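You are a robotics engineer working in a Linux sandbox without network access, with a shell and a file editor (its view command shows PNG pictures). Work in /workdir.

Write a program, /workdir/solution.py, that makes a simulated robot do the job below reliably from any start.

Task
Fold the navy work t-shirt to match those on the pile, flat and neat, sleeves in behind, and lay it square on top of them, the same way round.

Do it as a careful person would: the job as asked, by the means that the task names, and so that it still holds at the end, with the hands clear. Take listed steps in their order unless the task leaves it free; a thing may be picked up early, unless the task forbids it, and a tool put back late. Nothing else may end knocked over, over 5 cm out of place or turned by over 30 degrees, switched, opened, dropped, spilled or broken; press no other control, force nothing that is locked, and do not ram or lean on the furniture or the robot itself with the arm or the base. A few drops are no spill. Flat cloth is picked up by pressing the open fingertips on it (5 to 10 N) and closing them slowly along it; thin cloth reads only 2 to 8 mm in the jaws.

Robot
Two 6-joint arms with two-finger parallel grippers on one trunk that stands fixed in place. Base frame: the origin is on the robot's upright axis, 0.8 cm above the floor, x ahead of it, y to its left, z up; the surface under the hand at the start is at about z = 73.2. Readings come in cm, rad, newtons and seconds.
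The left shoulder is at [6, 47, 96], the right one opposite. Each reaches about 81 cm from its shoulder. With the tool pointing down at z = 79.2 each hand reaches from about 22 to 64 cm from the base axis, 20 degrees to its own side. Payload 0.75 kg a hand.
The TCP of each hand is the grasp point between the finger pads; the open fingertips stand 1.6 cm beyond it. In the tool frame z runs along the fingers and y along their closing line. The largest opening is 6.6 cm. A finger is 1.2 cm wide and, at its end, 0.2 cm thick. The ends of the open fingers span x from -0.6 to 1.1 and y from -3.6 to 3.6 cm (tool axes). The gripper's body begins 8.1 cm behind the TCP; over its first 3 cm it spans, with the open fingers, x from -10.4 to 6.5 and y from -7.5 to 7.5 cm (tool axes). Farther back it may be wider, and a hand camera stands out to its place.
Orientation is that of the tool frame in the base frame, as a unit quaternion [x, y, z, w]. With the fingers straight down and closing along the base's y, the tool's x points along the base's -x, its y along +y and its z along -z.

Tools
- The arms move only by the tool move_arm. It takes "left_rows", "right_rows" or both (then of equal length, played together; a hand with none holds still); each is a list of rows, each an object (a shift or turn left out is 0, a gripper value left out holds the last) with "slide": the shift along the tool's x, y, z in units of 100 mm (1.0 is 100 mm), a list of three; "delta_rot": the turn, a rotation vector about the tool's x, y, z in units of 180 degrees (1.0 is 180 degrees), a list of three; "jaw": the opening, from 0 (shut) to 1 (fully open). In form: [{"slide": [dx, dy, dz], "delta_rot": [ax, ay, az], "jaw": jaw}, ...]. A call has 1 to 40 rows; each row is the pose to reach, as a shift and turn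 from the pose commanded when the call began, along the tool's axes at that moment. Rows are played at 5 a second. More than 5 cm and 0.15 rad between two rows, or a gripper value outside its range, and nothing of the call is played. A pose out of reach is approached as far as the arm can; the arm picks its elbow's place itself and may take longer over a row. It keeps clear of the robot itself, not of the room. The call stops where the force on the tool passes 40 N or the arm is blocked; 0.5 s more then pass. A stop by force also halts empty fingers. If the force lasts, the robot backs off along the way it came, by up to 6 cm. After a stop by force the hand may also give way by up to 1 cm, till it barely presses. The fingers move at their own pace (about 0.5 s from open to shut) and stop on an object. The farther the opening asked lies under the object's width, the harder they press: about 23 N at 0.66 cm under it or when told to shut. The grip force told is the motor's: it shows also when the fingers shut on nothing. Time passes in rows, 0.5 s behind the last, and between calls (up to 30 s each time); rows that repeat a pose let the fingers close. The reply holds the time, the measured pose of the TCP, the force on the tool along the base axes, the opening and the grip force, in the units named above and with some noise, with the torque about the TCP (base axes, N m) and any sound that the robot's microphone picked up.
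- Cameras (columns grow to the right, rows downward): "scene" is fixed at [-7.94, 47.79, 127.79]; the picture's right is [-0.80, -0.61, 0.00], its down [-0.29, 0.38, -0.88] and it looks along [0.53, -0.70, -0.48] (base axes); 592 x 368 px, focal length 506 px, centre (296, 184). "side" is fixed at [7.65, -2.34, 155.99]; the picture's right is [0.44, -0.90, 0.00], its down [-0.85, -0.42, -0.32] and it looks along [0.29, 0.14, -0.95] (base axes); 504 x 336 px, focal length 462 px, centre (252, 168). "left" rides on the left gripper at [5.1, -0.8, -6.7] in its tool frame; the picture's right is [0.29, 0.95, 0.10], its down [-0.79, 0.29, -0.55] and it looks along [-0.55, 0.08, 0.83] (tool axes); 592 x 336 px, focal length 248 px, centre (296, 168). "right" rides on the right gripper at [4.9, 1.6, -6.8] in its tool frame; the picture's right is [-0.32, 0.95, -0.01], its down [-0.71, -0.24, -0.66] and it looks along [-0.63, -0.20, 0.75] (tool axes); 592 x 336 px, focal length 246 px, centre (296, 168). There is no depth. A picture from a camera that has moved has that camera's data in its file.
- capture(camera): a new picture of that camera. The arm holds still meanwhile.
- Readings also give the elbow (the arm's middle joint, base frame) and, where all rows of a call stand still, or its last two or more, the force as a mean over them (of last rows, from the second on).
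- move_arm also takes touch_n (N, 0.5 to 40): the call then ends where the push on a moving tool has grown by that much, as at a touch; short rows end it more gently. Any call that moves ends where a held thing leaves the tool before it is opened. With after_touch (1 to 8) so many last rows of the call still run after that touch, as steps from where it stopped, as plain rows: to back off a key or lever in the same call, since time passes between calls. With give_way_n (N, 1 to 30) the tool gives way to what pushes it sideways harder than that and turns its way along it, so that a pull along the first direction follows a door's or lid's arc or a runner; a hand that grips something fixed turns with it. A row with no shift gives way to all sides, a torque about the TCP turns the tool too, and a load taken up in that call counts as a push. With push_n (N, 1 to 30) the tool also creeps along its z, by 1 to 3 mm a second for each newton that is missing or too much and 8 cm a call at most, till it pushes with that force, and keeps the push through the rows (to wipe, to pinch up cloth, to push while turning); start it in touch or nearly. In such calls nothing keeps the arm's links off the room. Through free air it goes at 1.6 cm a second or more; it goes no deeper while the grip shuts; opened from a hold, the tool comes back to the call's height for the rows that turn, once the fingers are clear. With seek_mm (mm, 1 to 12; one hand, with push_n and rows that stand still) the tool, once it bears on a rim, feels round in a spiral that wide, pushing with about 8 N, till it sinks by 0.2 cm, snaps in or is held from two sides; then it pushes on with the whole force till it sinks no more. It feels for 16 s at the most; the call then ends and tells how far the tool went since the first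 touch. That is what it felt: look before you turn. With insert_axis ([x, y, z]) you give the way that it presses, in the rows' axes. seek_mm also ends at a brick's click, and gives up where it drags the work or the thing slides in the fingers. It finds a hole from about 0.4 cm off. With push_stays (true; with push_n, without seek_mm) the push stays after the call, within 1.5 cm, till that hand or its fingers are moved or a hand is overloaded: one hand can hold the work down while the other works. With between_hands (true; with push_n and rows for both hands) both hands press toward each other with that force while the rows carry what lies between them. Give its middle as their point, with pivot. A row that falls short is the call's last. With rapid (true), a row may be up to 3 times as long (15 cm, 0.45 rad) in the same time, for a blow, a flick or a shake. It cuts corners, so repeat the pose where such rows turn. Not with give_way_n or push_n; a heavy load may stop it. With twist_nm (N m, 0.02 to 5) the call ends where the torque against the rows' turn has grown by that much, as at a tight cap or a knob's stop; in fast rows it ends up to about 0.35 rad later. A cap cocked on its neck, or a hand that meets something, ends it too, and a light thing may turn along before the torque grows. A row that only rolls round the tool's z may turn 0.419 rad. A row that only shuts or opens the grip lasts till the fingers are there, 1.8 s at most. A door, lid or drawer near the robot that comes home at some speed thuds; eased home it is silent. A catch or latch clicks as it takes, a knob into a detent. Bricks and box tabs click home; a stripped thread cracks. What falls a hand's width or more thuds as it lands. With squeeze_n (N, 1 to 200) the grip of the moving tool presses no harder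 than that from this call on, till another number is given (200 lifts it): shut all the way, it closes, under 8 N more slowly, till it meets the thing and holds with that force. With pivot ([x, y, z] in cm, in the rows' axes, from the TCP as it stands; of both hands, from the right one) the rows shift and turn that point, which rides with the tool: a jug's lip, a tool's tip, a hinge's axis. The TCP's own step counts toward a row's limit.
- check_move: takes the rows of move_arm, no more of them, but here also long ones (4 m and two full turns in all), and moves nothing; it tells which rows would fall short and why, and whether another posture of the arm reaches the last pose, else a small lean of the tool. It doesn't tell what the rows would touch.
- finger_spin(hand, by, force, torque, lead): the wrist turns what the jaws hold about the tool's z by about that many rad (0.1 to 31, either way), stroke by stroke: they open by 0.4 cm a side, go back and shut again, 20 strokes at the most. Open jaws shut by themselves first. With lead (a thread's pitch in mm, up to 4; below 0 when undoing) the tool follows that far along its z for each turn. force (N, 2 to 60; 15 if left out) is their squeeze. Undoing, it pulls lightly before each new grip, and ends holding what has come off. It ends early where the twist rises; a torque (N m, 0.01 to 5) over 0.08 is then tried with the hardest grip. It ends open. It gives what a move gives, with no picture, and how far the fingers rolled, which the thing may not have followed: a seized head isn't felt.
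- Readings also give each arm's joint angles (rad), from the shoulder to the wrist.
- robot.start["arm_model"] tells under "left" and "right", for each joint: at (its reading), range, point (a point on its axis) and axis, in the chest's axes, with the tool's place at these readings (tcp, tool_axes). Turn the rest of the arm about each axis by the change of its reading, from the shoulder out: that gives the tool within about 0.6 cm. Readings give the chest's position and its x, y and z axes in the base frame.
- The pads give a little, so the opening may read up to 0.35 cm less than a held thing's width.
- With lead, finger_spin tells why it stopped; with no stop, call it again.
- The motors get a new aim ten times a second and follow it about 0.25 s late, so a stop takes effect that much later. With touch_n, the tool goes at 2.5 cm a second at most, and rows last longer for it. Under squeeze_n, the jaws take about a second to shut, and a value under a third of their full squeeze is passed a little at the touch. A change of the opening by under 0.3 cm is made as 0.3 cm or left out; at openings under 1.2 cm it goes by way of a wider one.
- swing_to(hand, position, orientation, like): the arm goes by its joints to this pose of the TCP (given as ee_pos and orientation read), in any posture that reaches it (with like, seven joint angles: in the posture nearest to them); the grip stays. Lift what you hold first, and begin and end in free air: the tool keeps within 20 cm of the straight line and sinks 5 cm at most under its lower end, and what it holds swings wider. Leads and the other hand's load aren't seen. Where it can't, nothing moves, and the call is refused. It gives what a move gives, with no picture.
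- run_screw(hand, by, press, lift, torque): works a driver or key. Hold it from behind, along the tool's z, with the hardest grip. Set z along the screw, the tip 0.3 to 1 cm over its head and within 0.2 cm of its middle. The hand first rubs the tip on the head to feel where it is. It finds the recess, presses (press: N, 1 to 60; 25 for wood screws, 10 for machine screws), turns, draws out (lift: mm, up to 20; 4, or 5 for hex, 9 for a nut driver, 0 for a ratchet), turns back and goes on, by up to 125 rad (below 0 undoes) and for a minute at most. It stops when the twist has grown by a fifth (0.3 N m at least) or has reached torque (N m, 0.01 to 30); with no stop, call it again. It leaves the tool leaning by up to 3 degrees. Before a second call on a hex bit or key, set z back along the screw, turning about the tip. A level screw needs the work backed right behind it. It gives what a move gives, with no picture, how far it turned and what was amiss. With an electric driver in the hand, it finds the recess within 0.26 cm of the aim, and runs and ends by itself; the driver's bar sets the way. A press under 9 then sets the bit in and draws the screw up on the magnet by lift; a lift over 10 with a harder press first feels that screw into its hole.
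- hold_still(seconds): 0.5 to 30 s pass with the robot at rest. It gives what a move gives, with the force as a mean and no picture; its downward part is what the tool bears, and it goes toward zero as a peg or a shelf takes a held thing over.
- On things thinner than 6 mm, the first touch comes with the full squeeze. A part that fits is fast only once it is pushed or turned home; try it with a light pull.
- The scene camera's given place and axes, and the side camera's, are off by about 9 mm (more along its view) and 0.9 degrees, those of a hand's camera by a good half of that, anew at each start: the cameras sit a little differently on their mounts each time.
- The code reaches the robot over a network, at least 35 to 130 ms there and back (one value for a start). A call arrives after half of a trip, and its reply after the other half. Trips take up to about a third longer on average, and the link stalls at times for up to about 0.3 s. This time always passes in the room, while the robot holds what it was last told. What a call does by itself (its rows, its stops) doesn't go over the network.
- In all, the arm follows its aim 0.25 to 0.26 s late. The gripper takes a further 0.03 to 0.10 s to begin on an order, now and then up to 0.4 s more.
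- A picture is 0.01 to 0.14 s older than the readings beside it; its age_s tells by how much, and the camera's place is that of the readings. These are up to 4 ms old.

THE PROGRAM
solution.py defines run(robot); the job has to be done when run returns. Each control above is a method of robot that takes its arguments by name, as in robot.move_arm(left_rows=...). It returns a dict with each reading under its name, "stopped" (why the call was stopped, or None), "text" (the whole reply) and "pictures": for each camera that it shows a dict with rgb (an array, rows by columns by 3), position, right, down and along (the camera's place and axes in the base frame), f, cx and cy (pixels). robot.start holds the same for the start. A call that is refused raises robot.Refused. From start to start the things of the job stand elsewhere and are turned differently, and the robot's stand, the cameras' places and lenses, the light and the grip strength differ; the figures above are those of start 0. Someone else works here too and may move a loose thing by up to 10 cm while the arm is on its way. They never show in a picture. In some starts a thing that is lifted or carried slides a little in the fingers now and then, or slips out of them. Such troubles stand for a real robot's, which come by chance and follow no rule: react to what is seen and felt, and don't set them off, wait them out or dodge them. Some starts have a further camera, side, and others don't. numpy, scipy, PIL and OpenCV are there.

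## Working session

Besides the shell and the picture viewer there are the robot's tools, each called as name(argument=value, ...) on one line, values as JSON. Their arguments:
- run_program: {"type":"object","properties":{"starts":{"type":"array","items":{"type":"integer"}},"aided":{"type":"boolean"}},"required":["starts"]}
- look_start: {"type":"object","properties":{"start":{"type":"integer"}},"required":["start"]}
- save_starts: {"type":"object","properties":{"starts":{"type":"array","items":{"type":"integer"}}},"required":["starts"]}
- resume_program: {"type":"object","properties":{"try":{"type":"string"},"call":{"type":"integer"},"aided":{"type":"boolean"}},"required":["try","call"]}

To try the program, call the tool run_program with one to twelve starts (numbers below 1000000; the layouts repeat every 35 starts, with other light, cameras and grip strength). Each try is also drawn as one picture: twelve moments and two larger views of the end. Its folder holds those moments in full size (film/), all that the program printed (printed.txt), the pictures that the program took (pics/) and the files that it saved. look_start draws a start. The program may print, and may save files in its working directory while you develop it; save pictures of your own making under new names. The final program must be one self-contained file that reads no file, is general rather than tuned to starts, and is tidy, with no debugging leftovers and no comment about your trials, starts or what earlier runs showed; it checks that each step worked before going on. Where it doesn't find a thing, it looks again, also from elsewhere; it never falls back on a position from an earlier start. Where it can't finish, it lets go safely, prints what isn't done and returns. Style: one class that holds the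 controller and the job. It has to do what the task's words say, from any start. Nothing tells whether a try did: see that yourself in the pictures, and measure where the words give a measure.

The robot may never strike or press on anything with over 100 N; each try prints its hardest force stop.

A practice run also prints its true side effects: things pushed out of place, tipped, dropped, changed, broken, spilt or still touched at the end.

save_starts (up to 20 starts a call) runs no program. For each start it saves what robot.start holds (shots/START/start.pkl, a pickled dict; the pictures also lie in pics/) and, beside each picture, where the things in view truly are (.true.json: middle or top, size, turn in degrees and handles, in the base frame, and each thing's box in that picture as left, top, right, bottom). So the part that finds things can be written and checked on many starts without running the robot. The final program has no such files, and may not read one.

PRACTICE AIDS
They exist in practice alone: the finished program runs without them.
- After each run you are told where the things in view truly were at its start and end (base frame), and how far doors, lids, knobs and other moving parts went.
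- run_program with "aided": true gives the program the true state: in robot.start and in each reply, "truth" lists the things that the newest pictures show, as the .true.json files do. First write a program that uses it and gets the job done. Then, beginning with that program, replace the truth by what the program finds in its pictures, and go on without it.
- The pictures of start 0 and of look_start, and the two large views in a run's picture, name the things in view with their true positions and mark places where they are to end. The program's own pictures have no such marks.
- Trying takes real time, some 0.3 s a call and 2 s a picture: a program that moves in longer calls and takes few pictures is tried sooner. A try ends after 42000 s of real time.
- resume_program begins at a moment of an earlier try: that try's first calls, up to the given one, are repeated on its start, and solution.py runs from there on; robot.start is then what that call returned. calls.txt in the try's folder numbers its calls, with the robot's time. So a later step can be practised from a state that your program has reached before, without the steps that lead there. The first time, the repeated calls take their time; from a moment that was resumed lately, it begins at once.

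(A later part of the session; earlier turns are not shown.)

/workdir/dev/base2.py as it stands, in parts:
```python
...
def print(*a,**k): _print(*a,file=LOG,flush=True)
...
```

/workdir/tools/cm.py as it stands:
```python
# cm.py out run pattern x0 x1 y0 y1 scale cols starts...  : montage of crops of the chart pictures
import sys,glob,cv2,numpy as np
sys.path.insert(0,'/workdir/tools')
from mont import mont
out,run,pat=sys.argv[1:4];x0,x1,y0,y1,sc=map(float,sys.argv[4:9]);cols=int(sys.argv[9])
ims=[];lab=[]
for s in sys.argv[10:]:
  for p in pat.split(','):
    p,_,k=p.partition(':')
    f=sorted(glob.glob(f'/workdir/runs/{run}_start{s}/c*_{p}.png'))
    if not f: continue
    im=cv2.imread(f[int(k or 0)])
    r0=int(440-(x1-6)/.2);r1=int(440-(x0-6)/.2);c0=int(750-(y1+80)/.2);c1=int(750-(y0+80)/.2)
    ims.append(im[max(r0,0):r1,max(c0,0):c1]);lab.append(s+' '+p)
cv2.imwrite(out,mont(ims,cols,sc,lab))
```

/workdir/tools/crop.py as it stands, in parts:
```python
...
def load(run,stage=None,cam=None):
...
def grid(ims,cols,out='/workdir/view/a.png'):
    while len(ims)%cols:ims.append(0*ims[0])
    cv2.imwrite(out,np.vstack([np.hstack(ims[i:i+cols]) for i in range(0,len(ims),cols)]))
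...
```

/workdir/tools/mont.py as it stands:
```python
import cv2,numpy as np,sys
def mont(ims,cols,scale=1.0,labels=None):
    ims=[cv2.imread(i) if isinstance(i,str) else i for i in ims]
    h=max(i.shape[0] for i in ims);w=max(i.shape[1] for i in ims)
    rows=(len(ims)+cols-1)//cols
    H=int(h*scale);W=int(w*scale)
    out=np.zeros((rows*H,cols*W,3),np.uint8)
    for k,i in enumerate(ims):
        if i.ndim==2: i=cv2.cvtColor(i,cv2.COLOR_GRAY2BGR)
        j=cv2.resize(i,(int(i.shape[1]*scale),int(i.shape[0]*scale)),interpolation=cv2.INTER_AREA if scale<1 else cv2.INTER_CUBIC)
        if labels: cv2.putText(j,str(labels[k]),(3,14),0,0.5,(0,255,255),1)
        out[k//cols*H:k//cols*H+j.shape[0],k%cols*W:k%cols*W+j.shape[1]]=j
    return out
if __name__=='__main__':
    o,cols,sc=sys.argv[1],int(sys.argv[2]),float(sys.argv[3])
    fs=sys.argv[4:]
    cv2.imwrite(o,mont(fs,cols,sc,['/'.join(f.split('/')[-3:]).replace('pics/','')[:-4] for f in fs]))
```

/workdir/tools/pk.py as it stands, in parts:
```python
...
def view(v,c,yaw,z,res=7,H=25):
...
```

```bash
cd /workdir; cp -r src old/src_026; python3 tools/res.py 026 return; for s in 5 3 26 9 30 28 21 2 1 7 10 23; do echo "== $s $(grep -E "VAR" runs/026_start$s/log.txt)"; grep -E "PINCH|^shoulder|^span|TROUBLE" runs/026_start$s/log.txt | sed 's/array//g' | tr '\n' ';' | cut -c1-520; echo; done; python3 tools/pk.py 4 $(for s in 5 3 26 9 30 28 21 2 1 7 10 23; do echo 026_$s:check:right:0; done)
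```

```text
   1 L 30.3 W 29.8 turn 6 mid [-2.4 -0.5] top 4.9 neck [15.2 -0.8] hem [9.1 4.7 1.1] [14.9 -7.8  1.9] slv [1.9 2.5] [ 1.4 -2. ] 0.29
  10 L 31.7 W 29.4 turn 3 mid [-2. -0.] top 5.3 neck [16.2 -0. ] hem [9.9 6.  1.1] [13.6 -6.1  1.5] slv [1.5 1. ] [ 0.9 -2.6] 0.31
   2 L 27.7 W 28.2 turn -2 mid [ 0.2 -0.6] top 6.9 neck [15.2 -2. ] hem [13.8  5.8  1.2] [14.  -4.7  1.2] slv [3.1 3.2] [-0.9 -3.7] 0.28
  21 L 26.3 W 29.4 turn 2 mid [-1.6 -0.1] top 5.9 neck [14.3 -2.7] hem [11.9  8.2  1.2] [12.8 -6.1  2.1] slv [ 1.2 -0.8] [2.8 0.6] 0.28
  23 L 28.9 W 23.3 turn 6 mid [ 0.1 -0.6] top 6.9 neck [15.6 -0.7] hem [15.5  3.7  1.2] [15.4 -7.5  1.2] slv [3.6 4.9] [ 7.6 -1.8] 0.26
  26 L 30.9 W 29.4 turn 3 mid [-1.7 -0.9] top 5.6 neck [15.4 -1. ] hem [11.1  3.1  1.1] [14.9 -9.8  1.1] slv [5.5 1.2] [ 2.8 -1.6] 0.29
  28 L 31.2 W 29.9 turn 1 mid [-1.9 -1. ] top 5.3 neck [16.  -0.8] hem [9.8 2.6 1.1] [12.7 -8.2  1.5] slv [ 4.6 -0.9] [ 0.6 -5.3] 0.3
   3 L 31.4 W 30.3 turn 7 mid [-2.1 -0.5] top 6.0 neck [15.7 -0.7] hem [10.2  3.7  1.1] [14.  -8.9  1.8] slv [6.  0.2] [ 5.1 -5.1] 0.28
  30 L 31.3 W 24.1 turn 7 mid [-1.6 -1.4] top 4.9 neck [15.7 -1.9] hem [12.7  3.6  1.2] [14.9 -8.2  1.1] slv [1.7 2.4] [ 7.5 -3.1] 0.27
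   5 L 32.7 W 26.8 turn 4 mid [-3.8 -2.1] top 5.2 neck [13.9 -1.2] hem [6.8 0.3 1.2] [10.3 -9.5  1.5] slv [2.1 1.9] [-0. -5.] 0.28
   7 L 27.5 W 28.3 turn -1 mid [0.2 0.2] top 6.8 neck [16.4 -1. ] hem [13.3  4.3  1.2] [14.4 -5.7  1.4] slv [3.6 4.9] [ 4.4 -1.7] 0.28
   9 L 29.4 W 31.4 turn 8 mid [-1.5 -0.8] top 5.2 neck [16. -1.] hem [12.8  6.3  1.2] [14.  -6.5  1.2] slv [3.8 3.9] [ 7.  -1.5] 0.29
== 5 VAR {'taut1': 0.2, 'flat': 0, 'sweep': 0}
PINCH spread 0 {'left': 0.23, 'right': 0.27};PINCH half 0 {'left': 0.38, 'right': 0.34};shoulder: print [49.69  3.76] axis 13.0 fit 0.76 tips [([19.42, -5.9 ])];shoulder: tip [29.44  5.15] axis 17.2 [34.09 14.11];span 25.490438312425706 25.66380743640284 axis 16.70032734890015;PINCH sides 0 {'left': 0.68, 'right': 0.68};

== 3 VAR {'taut1': 0.8, 'flat': 1, 'sweep': 0}
PINCH spread 0 {'left': 0.2, 'right': 0.2};PINCH half 0 {'left': 0.34, 'right': 0.36};shoulder: print [50.29  2.81] axis 18.3 fit 0.64 tips [([18.3 , -8.08])];shoulder: tip [30.37  4.73] axis 15.0 [35.24 14.01];span 26.1085554283205 26.416585298189972 axis 26.308440871186278;PINCH sides 0 {'left': 0.55, 'right': 0.59};

== 26 VAR {'taut1': 1.6, 'flat': 0, 'sweep': 2.5}
PINCH spread 0 {'left': 0.19, 'right': 0.25};PINCH half 0 {'left': 0.38, 'right': 0.36};shoulder: print [50.64  3.11] axis 22.4 fit 0.56 tips [([16.71, -9.34])];shoulder: tip [31.63  5.37] axis 13.7 [36.7  14.52];span 23.44576599548242 23.886655232257823 axis 17.796666038086816;PINCH sides 0 {'left': 0.61, 'right': 0.59};

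== 9 VAR {'taut1': 0.2, 'flat': 1, 'sweep': 2.5}
PINCH spread 0 {'left': 0.25, 'right': 0.16};PINCH half 0 {'left': 0.36, 'right': 0.4};shoulder: print [49.84  3.26] axis 17.2 fit 0.79 tips [([17.1 , -6.43])];shoulder: tip [31.6   4.36] axis 17.7 [36.08 13.69];span 24.851645024662613 25.087643393620557 axis 21.80554932008499;PINCH sides 0 {'left': 0.59, 'right': 0.65};

== 30 VAR {'taut1': 0.8, 'flat': 0, 'sweep': 0}
PINCH spread 0 {'left': 0.17, 'right': 0.17};PINCH half 0 {'left': 0.38, 'right': 0.32};shoulder: print [49.64  3.46] axis 13.4 fit 0.79 tips [];shoulder: tip [30.01  5.99] axis 13.4 [35.19 14.91];span 24.560590862109617 24.49575199935223 axis 20.14610108754426;PINCH sides 0 {'left': 0.63, 'right': 0.59};

== 28 VAR {'taut1': 1.6, 'flat': 1, 'sweep': 0}
PINCH spread 0 {'left': 0.22, 'right': 0.15};PINCH half 0 {'left': 0.33, 'right': 0.33};shoulder: print [50.49  3.11] axis 17.2 fit 0.60 tips [([18.85, -7.45])];shoulder: tip [30.29  4.66] axis 16.3 [34.93 14.06];span 25.78410813348352 26.160412860165582 axis 15.315811149591125;PINCH sides 0 {'left': 0.63, 'right': 0.41};PINCH sides 1 {'right': 0.52};

== 21 VAR {'taut1': 0.2, 'flat': 0, 'sweep': 2.5}
PINCH spread 0 {'left': 0.24, 'right': 0.18};PINCH half 0 {'left': 0.45, 'right': 0.36};shoulder: print [50.94  2.81] axis 19.8 fit 0.48 tips [([17.2 , -7.12])];shoulder: tip [32.34  3.7 ] axis 17.9 [36.76 13.11];span 22.077760123923177 22.111338920739183 axis 16.875041807850724;PINCH sides 0 {'left': 0.72, 'right': 0.69};

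== 2 VAR {'taut1': 0.8, 'flat': 1, 'sweep': 2.5}
PINCH spread 0 {'left': 0.22, 'right': 0.2};PINCH half 0 {'left': 0.32, 'right': 0.29};shoulder: print [51.59  1.86] axis 17.3 fit 0.66 tips [([17.98, -6.09])];shoulder: tip [32.61  2.31] axis 20.1 [36.73 11.73];span 24.266663444809442 24.810302192279444 axis 20.381834157477325;PINCH sides 0 {'left': 0.55, 'right': 0.64};

== 1 VAR {'taut1': 1.6, 'flat': 0, 'sweep': 0}
PINCH spread 0 {'left': 0.2, 'right': 0.25};PINCH half 0 {'left': 0.36, 'right': 0.34};shoulder: print [51.98  3.11] axis 18.6 fit 0.76 tips [([19.12, -9.08])];shoulder: tip [30.96  5.63] axis 13.7 [36.06 14.64];span 23.793001284639008 24.073877774399268 axis 13.53182361451228;PINCH sides 0 {'left': 0.62, 'right': 0.76};

== 7 VAR {'taut1': 0.2, 'flat': 1, 'sweep': 0}
PINCH spread 0 {'left': 0.26, 'right': 0.22};PINCH half 0 {'left': 0.37, 'right': 0.44};shoulder: print [48.54  1.86] axis 13.6 fit 0.66 tips [([17.16, -7.22])];shoulder: tip [30.16  4.84] axis 11.6 [35.6  13.67];span 24.4898235916418 24.802442148467122 axis 18.376265469844917;PINCH sides 0 {'left': 0.52, 'right': 0.67};

== 10 VAR {'taut1': 0.8, 'flat': 0, 'sweep': 2.5}
PINCH spread 0 {'left': 0.23, 'right': 0.17};PINCH half 0 {'left': 0.43, 'right': 0.35};shoulder: print [49.34  3.26] axis 18.1 fit 0.74 tips [([18.06, -8.01])];shoulder: tip [29.68  5.27] axis 14.8 [34.61 14.41];span 26.174930376906953 26.415521775640283 axis 16.712067924323566;PINCH sides 0 {'left': 0.58, 'right': 0.58};

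== 23 VAR {'taut1': 1.6, 'flat': 1, 'sweep': 2.5}
PINCH spread 0 {'left': 0.21, 'right': 0.21};PINCH half 0 {'left': 0.32, 'right': 0.32};shoulder: print [50.94  2.46] axis 12.5 fit 0.71 tips [([17.93, -7.74])];shoulder: tip [31.76  6.14] axis 10.0 [37.45 14.75];span 23.160510733736736 23.23058649613273 axis 13.784826592736165;PINCH sides 0 {'left': 0.53, 'right': 0.63};
```

View /workdir/view/a.png

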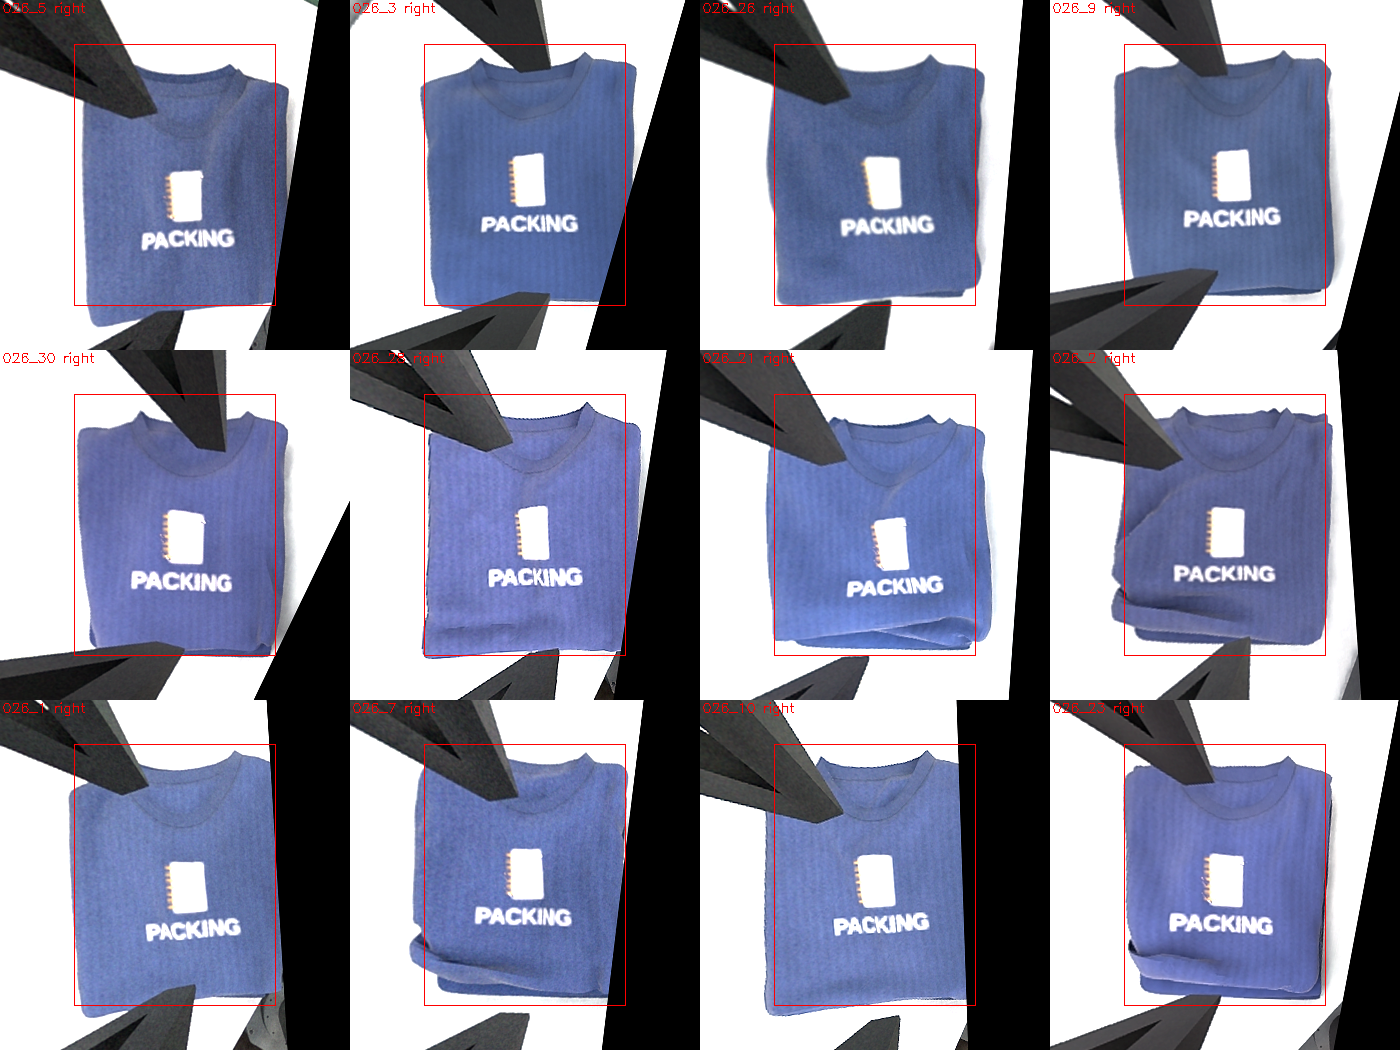

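```bash
cd /workdir && python3 tools/cm.py view/a.png 026 sides:0 20 80 -35 42 0.85 4 5 3 26 9 30 28 21 2 1 7 10 23; python3 tools/cm.py view/b.png 026 sides:1 20 80 -35 42 0.85 4 5 3 26 9 30 28 21 2 1 7 10 23
```

```text
(no output)
```

View /workdir/view/a.png

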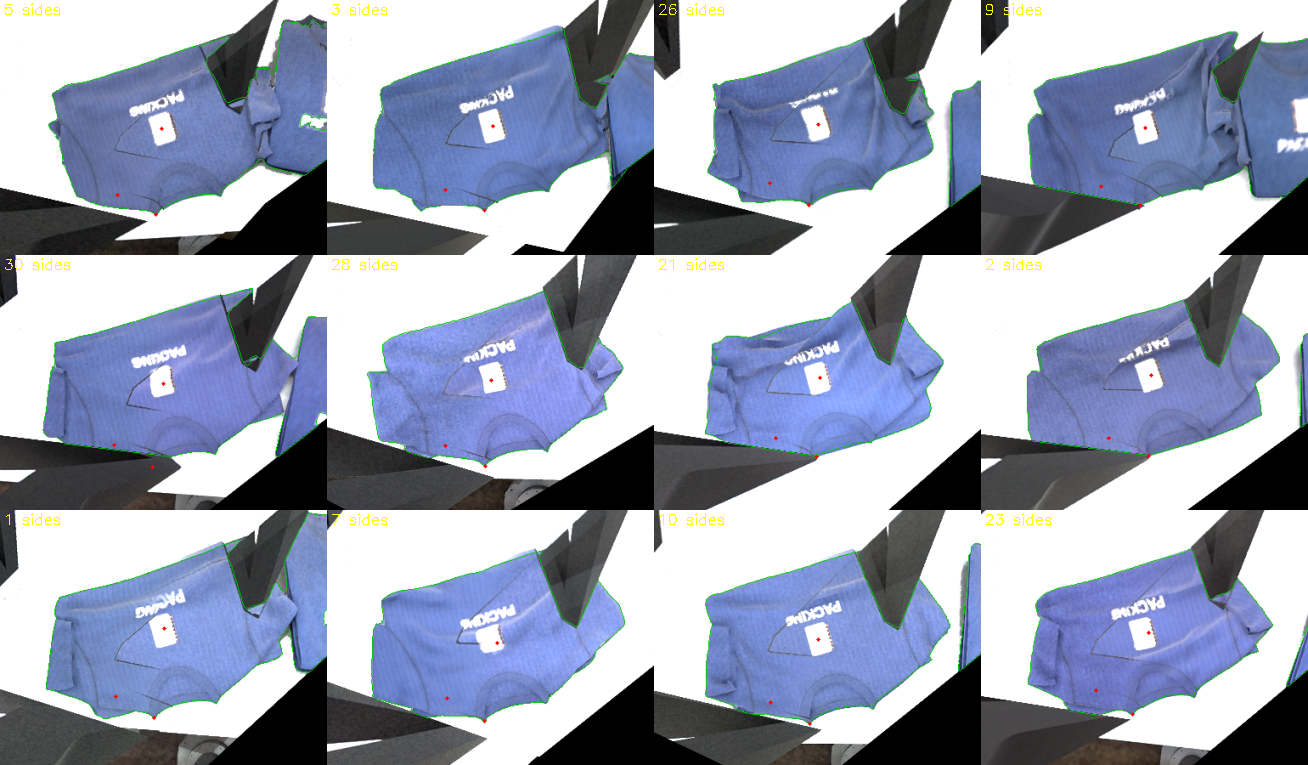

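View /workdir/view/b.png

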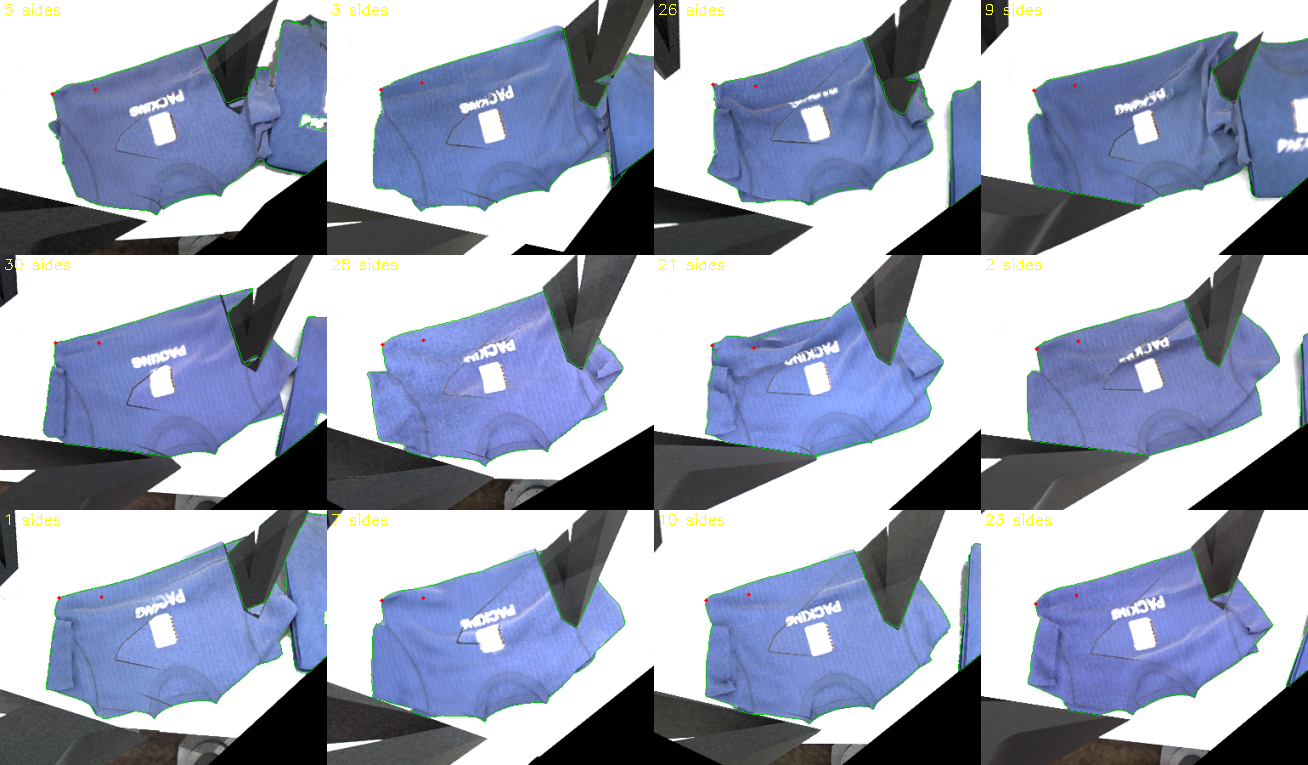

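```bash
cd /workdir && python3 tools/cm.py view/b.png 026 half:0 12 80 -35 42 0.75 4 5 3 26 9 30 28 21 2 1 7 10 23; python3 - <<'EOF'
import sys,cv2,numpy as np
sys.path.insert(0,'/workdir/tools')
from crop import load
from mont import mont
ims=[];lab=[]
for s in [5,3,26,9,30,28,21,2,1,7,10,23]:
    V=load(f'026_start{s}','half',['scene'])
    v=V[0];p=np.array([27,-3,v['me']['table']+24])-v['position'];z=p@v['along'];u=int(v['cx']+v['f']*(p@v['right'])/z);w=int(v['cy']+v['f']*(p@v['down'])/z);r=int(34*v['f']/z)
    im=cv2.copyMakeBorder(v['rgb'][...,::-1],500,500,500,500,0)[500+w-r:500+w+r,500+u-r:500+u+r]
    im=cv2.resize(im,(300,300),interpolation=cv2.INTER_CUBIC);im=np.uint8(255*np.clip(im/np.percentile(im,97),0,1)**0.6);ims.append(im);lab.append(str(s))
cv2.imwrite('/workdir/view/a.png',mont(ims,4,1,lab))
EOF
```

```text
(no output)
```

View /workdir/view/b.png

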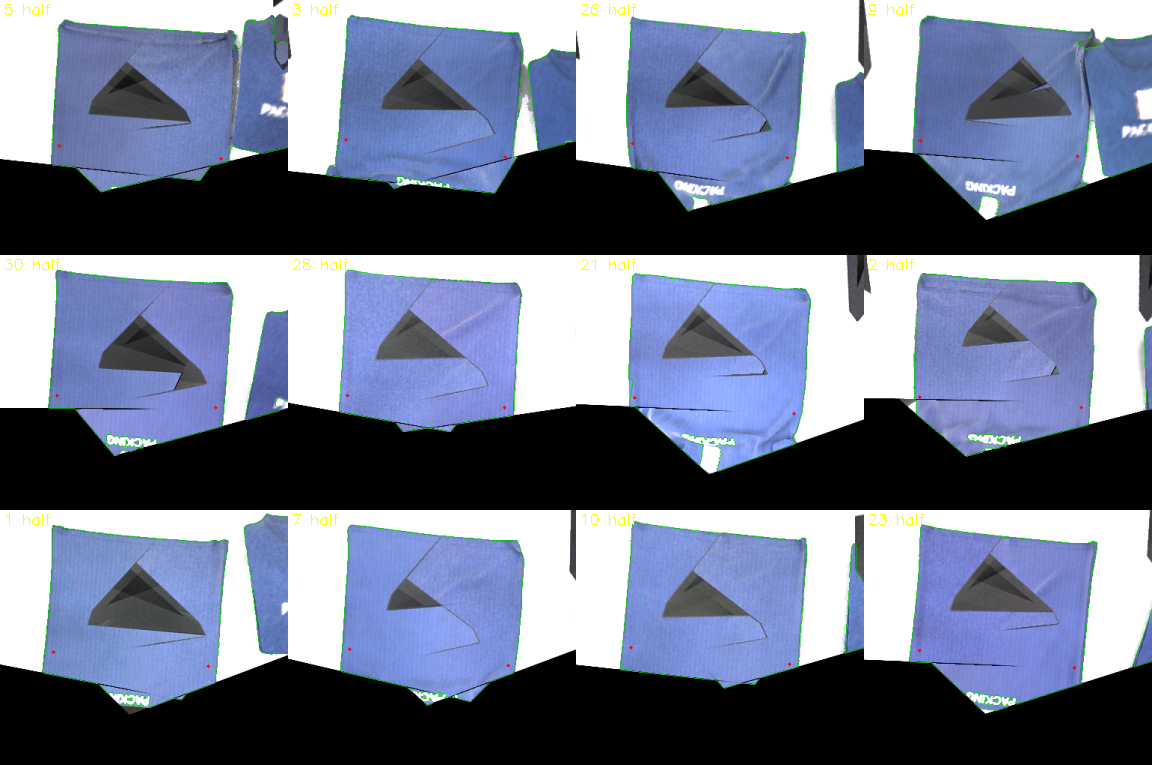

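View /workdir/view/a.png

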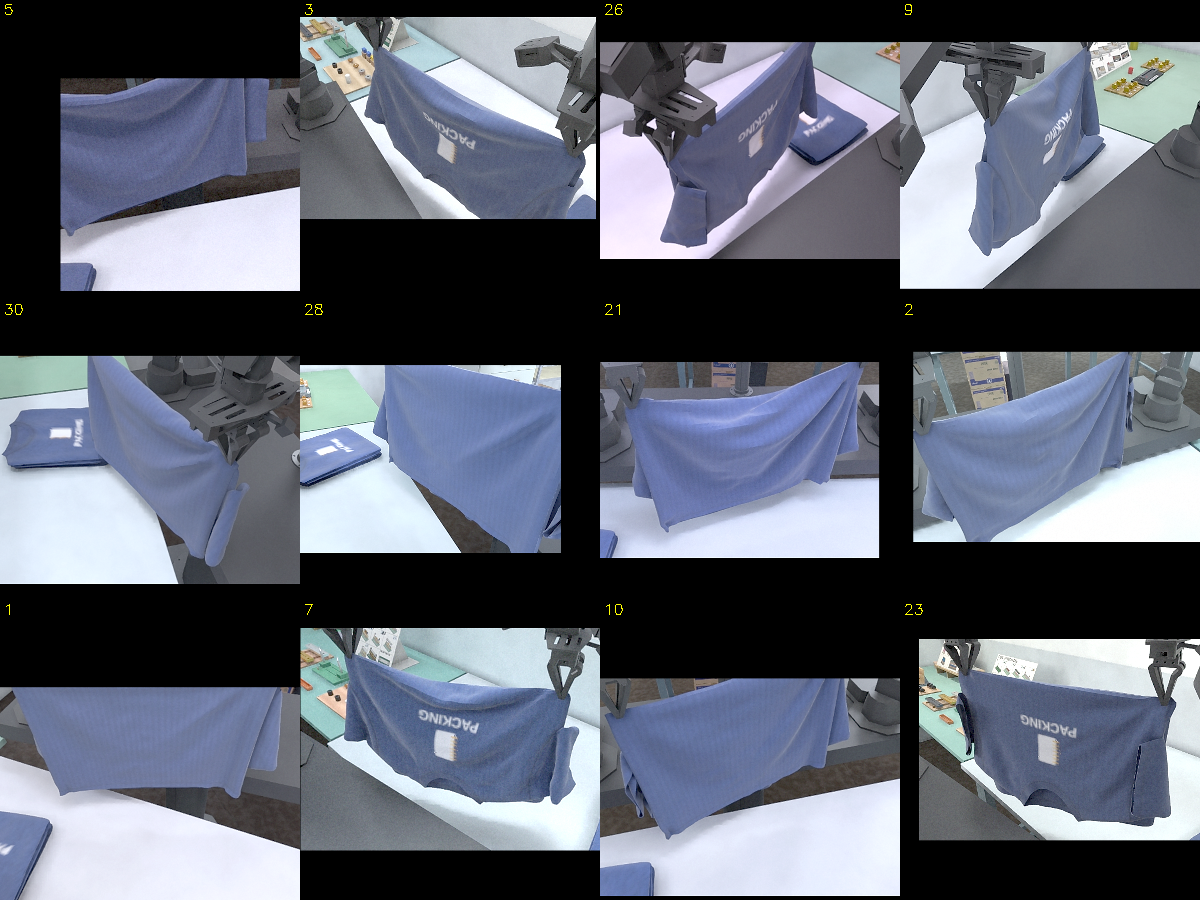

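```bash
cd /workdir && cat > tools/zoom.py <<'EOF'
# zoom.py run stage index x y h radius size cols cam starts... : crops of fixed-camera pictures round a point -> view/a.png
import sys,cv2,numpy as np
sys.path.insert(0,'/workdir/tools')
from crop import load
from mont import mont
run,stage,idx=sys.argv[1:4];x,y,h,R,size,cols=map(float,sys.argv[4:10]);ims=[];lab=[]
for s in sys.argv[11:]:
  for cam in sys.argv[10].split(','):
    V=load(f'{run}_start{s}',stage,[cam])
    for i in idx.split(','):
      if not -len(V)<=int(i)<len(V): continue
      v=V[int(i)];p=np.array([x,y,v['me']['table']+h])-v['position'];z=p@v['along'];u=int(v['cx']+v['f']*(p@v['right'])/z);w=int(v['cy']+v['f']*(p@v['down'])/z);r=int(R*v['f']/z)
      im=cv2.copyMakeBorder(v['rgb'][...,::-1],900,900,900,900,0)[900+w-r:900+w+r,900+u-r:900+u+r]
      if im.size==0: continue
      im=cv2.resize(im,(int(size),)*2,interpolation=cv2.INTER_CUBIC);im=np.uint8(255*np.clip(im/max(1,np.percentile(im,97)),0,1)**0.6);ims.append(im);lab.append(f'{s} {i}')
cv2.imwrite('/workdir/view/a.png',mont(ims,int(cols),1,lab))
EOF
python3 tools/zoom.py 026 sides 0 35 -27 34 32 300 4 scene 5 3 26 9 30 28 21 2 1 7 10 23; python3 tools/cm.py view/b.png 026 sides:2 20 80 -35 42 0.85 4 5 3 26 9 30 28 21 2 1 7 10 23
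```

```text
(no output)
```

View /workdir/view/a.png

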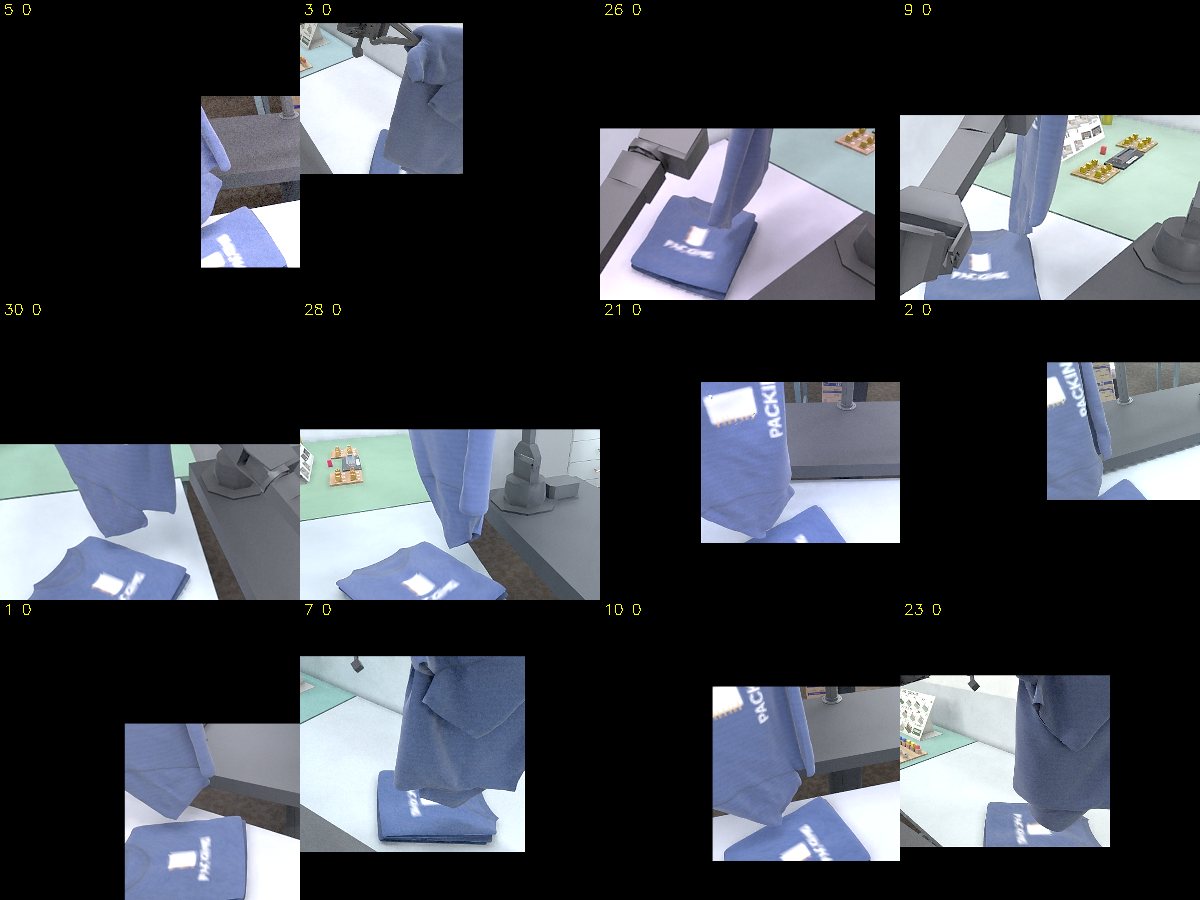

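View /workdir/view/b.png

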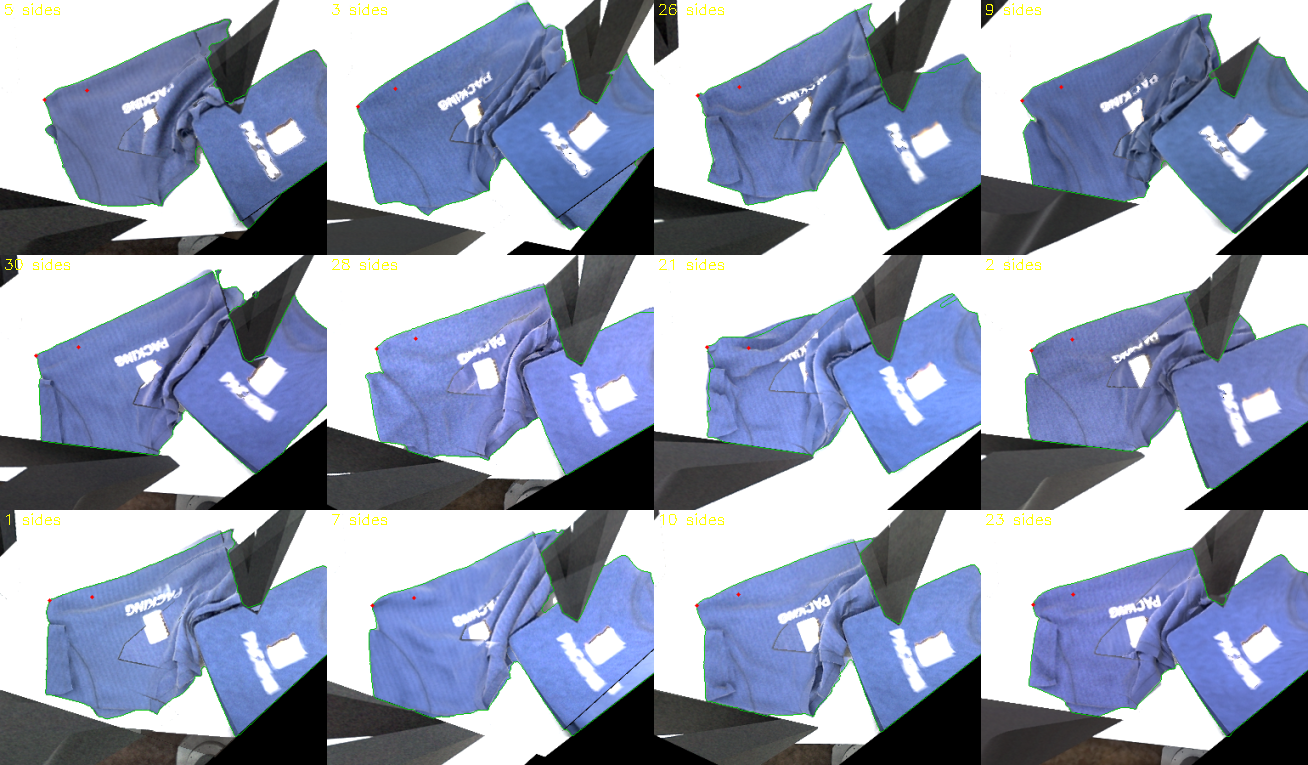

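```bash
cd /workdir && python3 - <<'EOF'
import sys,cv2,numpy as np
sys.path.insert(0,'/workdir/tools')
from pk import *
ims=[]
for s in (5,26,21,10):
  for st,i,dz in (('fetch',-1,0.6),('return',-1,2.2)):
    v=load(f'026_start{s}',st,['right'])[i];p=v['things']['fold']
    if s==5:print(p, v['me']['table'], v['me']['height'], v['me']['size'])
    im=view(v,np.array(p['centre']),p['yaw']+90,p['centre'][2]+dz,6.5);cv2.putText(im,f'{s} {st}',(2,12),0,0.45,(0,0,255),1);ims.append(im)
grid(ims,4)
EOF
for s in 26 28 1 23 5; do grep -A3 "PINCH half" runs/026_start$s/log.txt | cut -c1-200 | sed -n 2,3p; done; for s in 26 2 5; do grep -A5 "PINCH sides" runs/026_start$s/log.txt | grep -v truth | cut -c1-200; done; grep -h "^table\|^pile (" runs/026_start*/log.txt | cut -c1-150; grep -B3 -A2 stopped runs/026_start26/log.txt | cut -c1-250
```

```text
{'name': 'folded work t-shirt', 'centre': [47.2, -25.3, 76.3], 'size': [28.6, 37.2, 2.0], 'yaw': -150.0, 'tilt': 0, 'foot_top_z': [75.4, 77.3]} 73.11640717711819 3.5848072363635453 [35.18563843 26.958     ]
[ 694 t=83.5 #58] | l [21.9 17.8 40.7] e=[ 0.6 -0.3 -1.3] ln=0 F=[ 0 1 -3] w=0.38 | r [ 33. -24.7 40.8] e=[ 0.1 0.5 -1.2] ln=0 F=[ 0 0 -2] w=0.36
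[ 786 t=88.3 #60] | l [58.8 26.5 0.5] e=[-0.6 -0.2 -1. ] ln=0 F=[-9 2 6] w=0.38 | r [ 70.2 -13.7 1. ] e=[ 0. -0.2 -0.5] ln=44 F=[0 0 2] w=0.36
[ 593 t=78.8 #58] | l [21.6 18.3 40.9] e=[ 0.1 -0.1 -1.1] ln=0 F=[ 0 1 -4] w=0.33 | r [ 33.4 -25.2 40.7] e=[ 0.2 0.2 -1.3] ln=0 F=[-1 0 -4] w=0.33
[ 683 t=83.5 #60] | l [58.7 26.9 0.7] e=[-0.9 0. -0.8] ln=0 F=[-6 2 3] w=0.33 | r [ 70.5 -14. 1.3] e=[ 0. -0.2 -0.2] ln=44 F=[0 1 4] w=0.33
[ 688 t=82.5 #58] | l [21.6 18.1 40.9] e=[-0.1 -0.1 -1.1] ln=0 F=[ 1 -1 -4] w=0.36 | r [ 33.4 -25.3 40.2] e=[ 0.1 -0.1 -1.8] ln=0 F=[ 1 1 -3] w=0.34
  !! strain right [ 70.59 -13.56  74.88] 0.03323586584097882
[ 624 t=83.4 #58] | l [21.4 18.2 41.3] e=[ 0.1 0.1 -0.7] ln=0 F=[-1 2 -3] w=0.32 | r [ 33.3 -25.1 40.6] e=[ 0.4 0.1 -1.4] ln=0 F=[ 0 2 -2] w=0.32
[ 718 t=88.3 #60] | l [58.7 26.6 0.7] e=[-0.7 -0.1 -0.8] ln=0 F=[-7 2 6] w=0.32 | r [ 70. -13.7 1.2] e=[-0.2 -0.1 -0.3] ln=42 F=[1 0 5] w=0.32
[ 598 t=76.4 #55] | l [21.2 17.8 41.5] e=[-0.2 0.2 -0.5] ln=0 F=[-1 3 -4] w=0.38 | r [ 33.4 -24.8 40.4] e=[ 0.6 -0.2 -1.6] ln=0 F=[ 0 -1 -4] w=0.34
[ 699 t=81.4 #57] | l [58.3 27.4 0.7] e=[-0.9 -0.1 -0.8] ln=0 F=[-6 3 3] w=0.38 | r [ 69.8 -14. 0.6] e=[-0.6 0.4 -0.9] ln=44 F=[-1 0 3] w=0.34
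PINCH sides 0 {'left': 0.61, 'right': 0.59}
[ 1385 t=131.9 #84] | l [ 29.5 -18.5 56. ] e=[ 0.8 -0.8 -2.6] ln=90 F=[-2 8 -5] w=0.53 | r [ 39.6 -37.6 57.8] e=[ 0.1 0.9 -0.8] ln=32 F=[-2 2 -4] w=0.57
[ 1535 t=139.3 #87] | l [ 32.6 -15.2 7.3] e=[ 0.3 0.6 -1.8] ln=26 F=[-4 9 0] w=0.5 | r [ 43.2 -36.3 8.3] e=[ 0. 0.3 -0.8] ln=0 F=[ 3 2 -2] w=0.57
[ 1564 t=140.5 #88] | l [ 29.3 -17.7 5.4] e=[ 0.8 0.5 -1.5] ln=30 F=[-3 8 3] w=0.5 | r [ 39.6 -38.5 6.6] e=[ 0. 0.3 -0.3] ln=0 F=[ 3 2 -1] w=0.57
[ 1612 t=142.8 #91] | l [ 25.7 -18.3 11.1] e=[-0.3 0.5 -3.8] ln=30 F=[ 0 0 -2] w=3.0 | r [ 37.1 -40.5 14.2] e=[-0.6 0. -0.7] ln=0 F=[-1 1 -2] w=2.96
PINCH sides 0 {'left': 0.55, 'right': 0.64}
[ 1284 t=124.0 #83] | l [ 27.2 -15.6 56.5] e=[ 0.2 -0.7 -2. ] ln=86 F=[-2 5 -4] w=0.53 | r [ 35. -37.6 57.7] e=[ 0.4 0.4 -0.8] ln=32 F=[-2 0 -4] w=0.6
[ 1441 t=130.9 #86] | l [ 32.7 -12.5 7.6] e=[-0.1 0.6 -1.4] ln=20 F=[-3 7 0] w=0.53 | r [ 40. -36.1 8.1] e=[-0.4 0. -0.9] ln=0 F=[ 4 1 -1] w=0.55
[ 1485 t=132.3 #87] | l [ 28. -14.7 5.8] e=[ 0.9 0.8 -1. ] ln=20 F=[-1 6 3] w=0.55 | r [ 34.9 -38. 6.3] e=[-0. 0. -0.5] ln=0 F=[3 1 0] w=0.55
[ 1545 t=134.7 #90] | l [ 24.5 -14.9 11.4] e=[-0. 0.8 -3.4] ln=22 F=[ 1 0 -2] w=2.94 | r [ 32.2 -39.6 13.8] e=[-0.6 -0.1 -1. ] ln=0 F=[ 0 0 -2] w=2.95
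PINCH sides 0 {'left': 0.68, 'right': 0.68}
[ 1347 t=127.7 #81] | l [ 28.9 -19.1 56.1] e=[ 0.8 -0.5 -2.5] ln=92 F=[-1 6 -4] w=0.65 | r [ 40.8 -40.2 57.6] e=[ 0.4 0.8 -1. ] ln=32 F=[1 4 1] w=0.68
[ 1492 t=134.9 #84] | l [ 31.8 -16.1 8. ] e=[ 0.1 0.6 -1. ] ln=28 F=[ 1 -1 1] w=0.65 | r [ 43.5 -38.9 8. ] e=[-0.4 0.2 -1.1] ln=0 F=[ 2 2 -2] w=0.65
[ 1526 t=136.1 #85] | l [ 28.6 -18.5 5.8] e=[ 0.5 0.7 -1.1] ln=36 F=[-3 7 4] w=0.65 | r [ 40.4 -40.7 6. ] e=[-0.3 0.4 -0.9] ln=0 F=[ 3 2 -1] w=0.68
[ 1611 t=139.5 #88] | l [ 27.6 -18. 11.9] e=[-0.1 0.5 -3. ] ln=32 F=[ 3 -8 0] w=2.93 | r [ 40.2 -41.7 13.7] e=[-0.8 0.1 -1.2] ln=0 F=[-1 1 -2] w=2.96
pile (array([ 59.98, -39.15]), np.float64(6.842756271362305)) [36.32 27.68] [ 0.11 -0.51] 185
table 73.37629803033906 height 3.753806094775314 edge [ 0.08 27.39] heap [47.37  6.24]
pile (array([ 52.62, -44.65]), np.float64(-2.447052001953125)) [36.22 27.77] [0.04 0.14] 172
table 73.01545628991734 height 3.6280219459217165 edge [ 0.01 24.92] heap [48.8   2.77]
pile (array([ 44.45, -46.59]), np.float64(0.45114025473594666)) [34.61 27.46] [-0.29 -0.61] 158
table 74.92102340847241 height 3.4963541675129903 edge [-0.01 18.21] heap [33.22  7.54]
pile (array([ 49.08, -52.77]), np.float64(-5.440330505371094)) [36.12 27.78] [ 0.01 -1.  ] 221
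table 73.35376039282825 height 3.6479860449281745 edge [-0.   16.48] heap [35.88 -7.09]
pile (array([ 46.25, -45.57]), np.float64(-19.683334350585938)) [35.69 27.57] [-0.28 -1.81] 172
table 74.66789823764309 height 3.457655445932474 edge [ 0.12 24.67] heap [44.65 -5.37]
pile (array([ 41.8, -41.6]), np.float64(0.0)) [36.4  27.97] [-0.34 -0.55] 177
table 73.16080648812869 height 3.5967169122188096 edge [ 0.  17.6] heap [39.03  4.68]
pile (array([ 52.2, -52.9]), np.float64(20.063074111938477)) [36.04 28.02] [-0.31  0.21] 214
table 73.91121096527816 height 3.655671379579914 edge [ 0.02 27.21] heap [ 46.2  -10.62]
pile (array([ 48.33, -38.06]), np.float64(6.170182228088379)) [36.5  28.01] [-0.18 -0.33] 168
table 73.37305641334582 height 3.8401714470622466 edge [ 0.01 16.67] heap [35.04  8.05]
pile (array([ 45.51, -39.3 ]), np.float64(-13.626998901367188)) [36.03 27.55] [-0.23 -0.16] 150
table 73.85474706100953 height 3.4612460048377898 edge [ 0.08 23.84] heap [45.52  3.91]
pile (array([ 55.47, -35.68]), np.float64(-8.130088806152344)) [35.19 26.96] [ 0.34 -0.01] 152
table 73.11640717711819 height 3.5848072363635453 edge [-0.06 24.19] heap [48.08 14.13]
pile (array([ 43.74, -49.64]), np.float64(2.5733444690704346)) [35.89 27.72] [-0.52 -1.22] 177
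table 73.98605239260652 height 3.596767587167946 edge [ 0.07 18.6 ] heap [35.47 -0.63]
pile (array([ 51.9 , -33.12]), np.float64(7.594672679901123)) [35.2  27.66] [-0.45 -0.21] 135
table 73.0590079381689 height 3.5286677344966506 edge [-0.04 18.3 ] heap [41.78 14.15]
[ 29 t=27.0 #32] | r [ 33.7 -41.6 4.7] e=[-0.1 -0.1 -0.1] ln=0 F=[1 0 2] w=1.34
[ 30 t=27.8 #33] | r [ 33.7 -41.6 4.2] e=[-0.2 -0.1 -0. ] ln=0 F=[-1 0 2] w=1.34
[ 31 t=28.5 #34] | r [ 33.8 -41.6 4. ] e=[-0.1 -0.1 0.3] ln=0 F=[0 0 4] w=1.34
[ 33 t=29.5 #35] stopped in row 1 (right hand): the force on the tool passed its limit at 44 N (the readings are from after the stop); the commanded pose is now the measured one | r [ 33.8 -41.5 4. ] e=[-0.1 0. 0.8] ln=0 F=[-5 1 16] w=1.32
[ 35 t=30.9 #36] | r [ 33.2 -41.7 13.3] e=[-0.6 -0.1 -0.7] ln=0 F=[ 0 0 -1] w=1.34
[ 36 t=32.8 #37] | r [ 36.2 -22.1 2.7] e=[ 0.2 -0.1 0.1] ln=0 F=[1 1 0] w=1.34Traceback (most recent call last):
  File "<stdin>", line 9, in <module>
  File "/workdir/tools/pk.py", line 11, in view
    im=cv2.warpPerspective(v['rgb'],K@ax@P,(2*H*res,2*H*res),flags=cv2.INTER_CUBIC|cv2.WARP_INVERSE_MAP)
cv2.error: OpenCV(4.12.0) :-1: error: (-5:Bad argument) in function 'warpPerspective'
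> Overload resolution failed:
>  - Can't parse 'dsize'. Sequence item with index 0 has a wrong type
>  - Can't parse 'dsize'. Sequence item with index 0 has a wrong type
```

View /workdir/view/a.png

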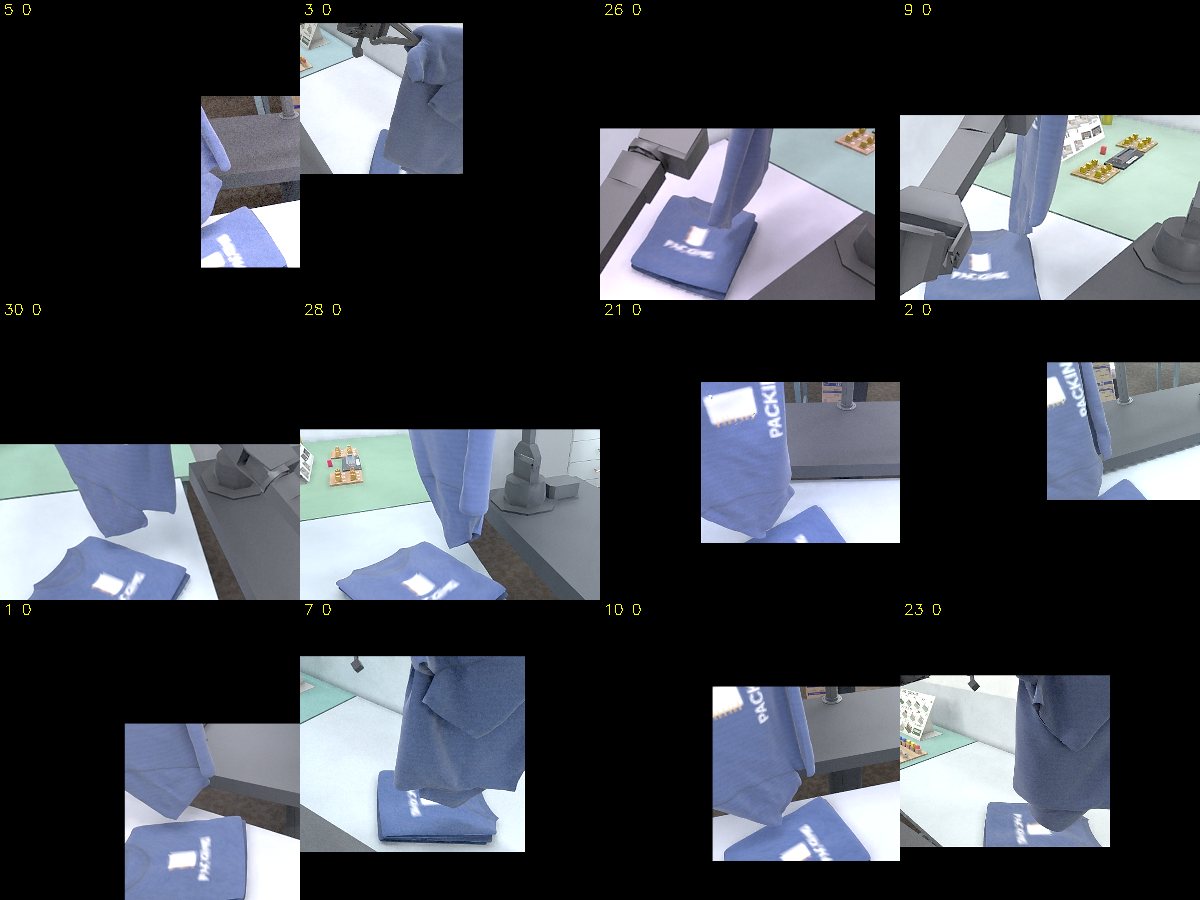

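```bash
cd /workdir && python3 - <<'EOF'
import sys,cv2,numpy as np
sys.path.insert(0,'/workdir/tools')
from pk import *
ims=[]
for st,i,dz in (('fetch',-1,0.6),('return',-1,2.2)):
  for s in (5,26,21,10):
    v=load(f'026_start{s}',st,['right'])[i];p=v['things']['fold']
    im=view(v,np.array(p['centre']),p['yaw']+90,p['centre'][2]+dz,6);cv2.putText(im,f'{s} {st}',(2,12),0,0.45,(0,0,255),1);ims.append(im)
grid(ims,4)
EOF
```

```text
(no output)
```

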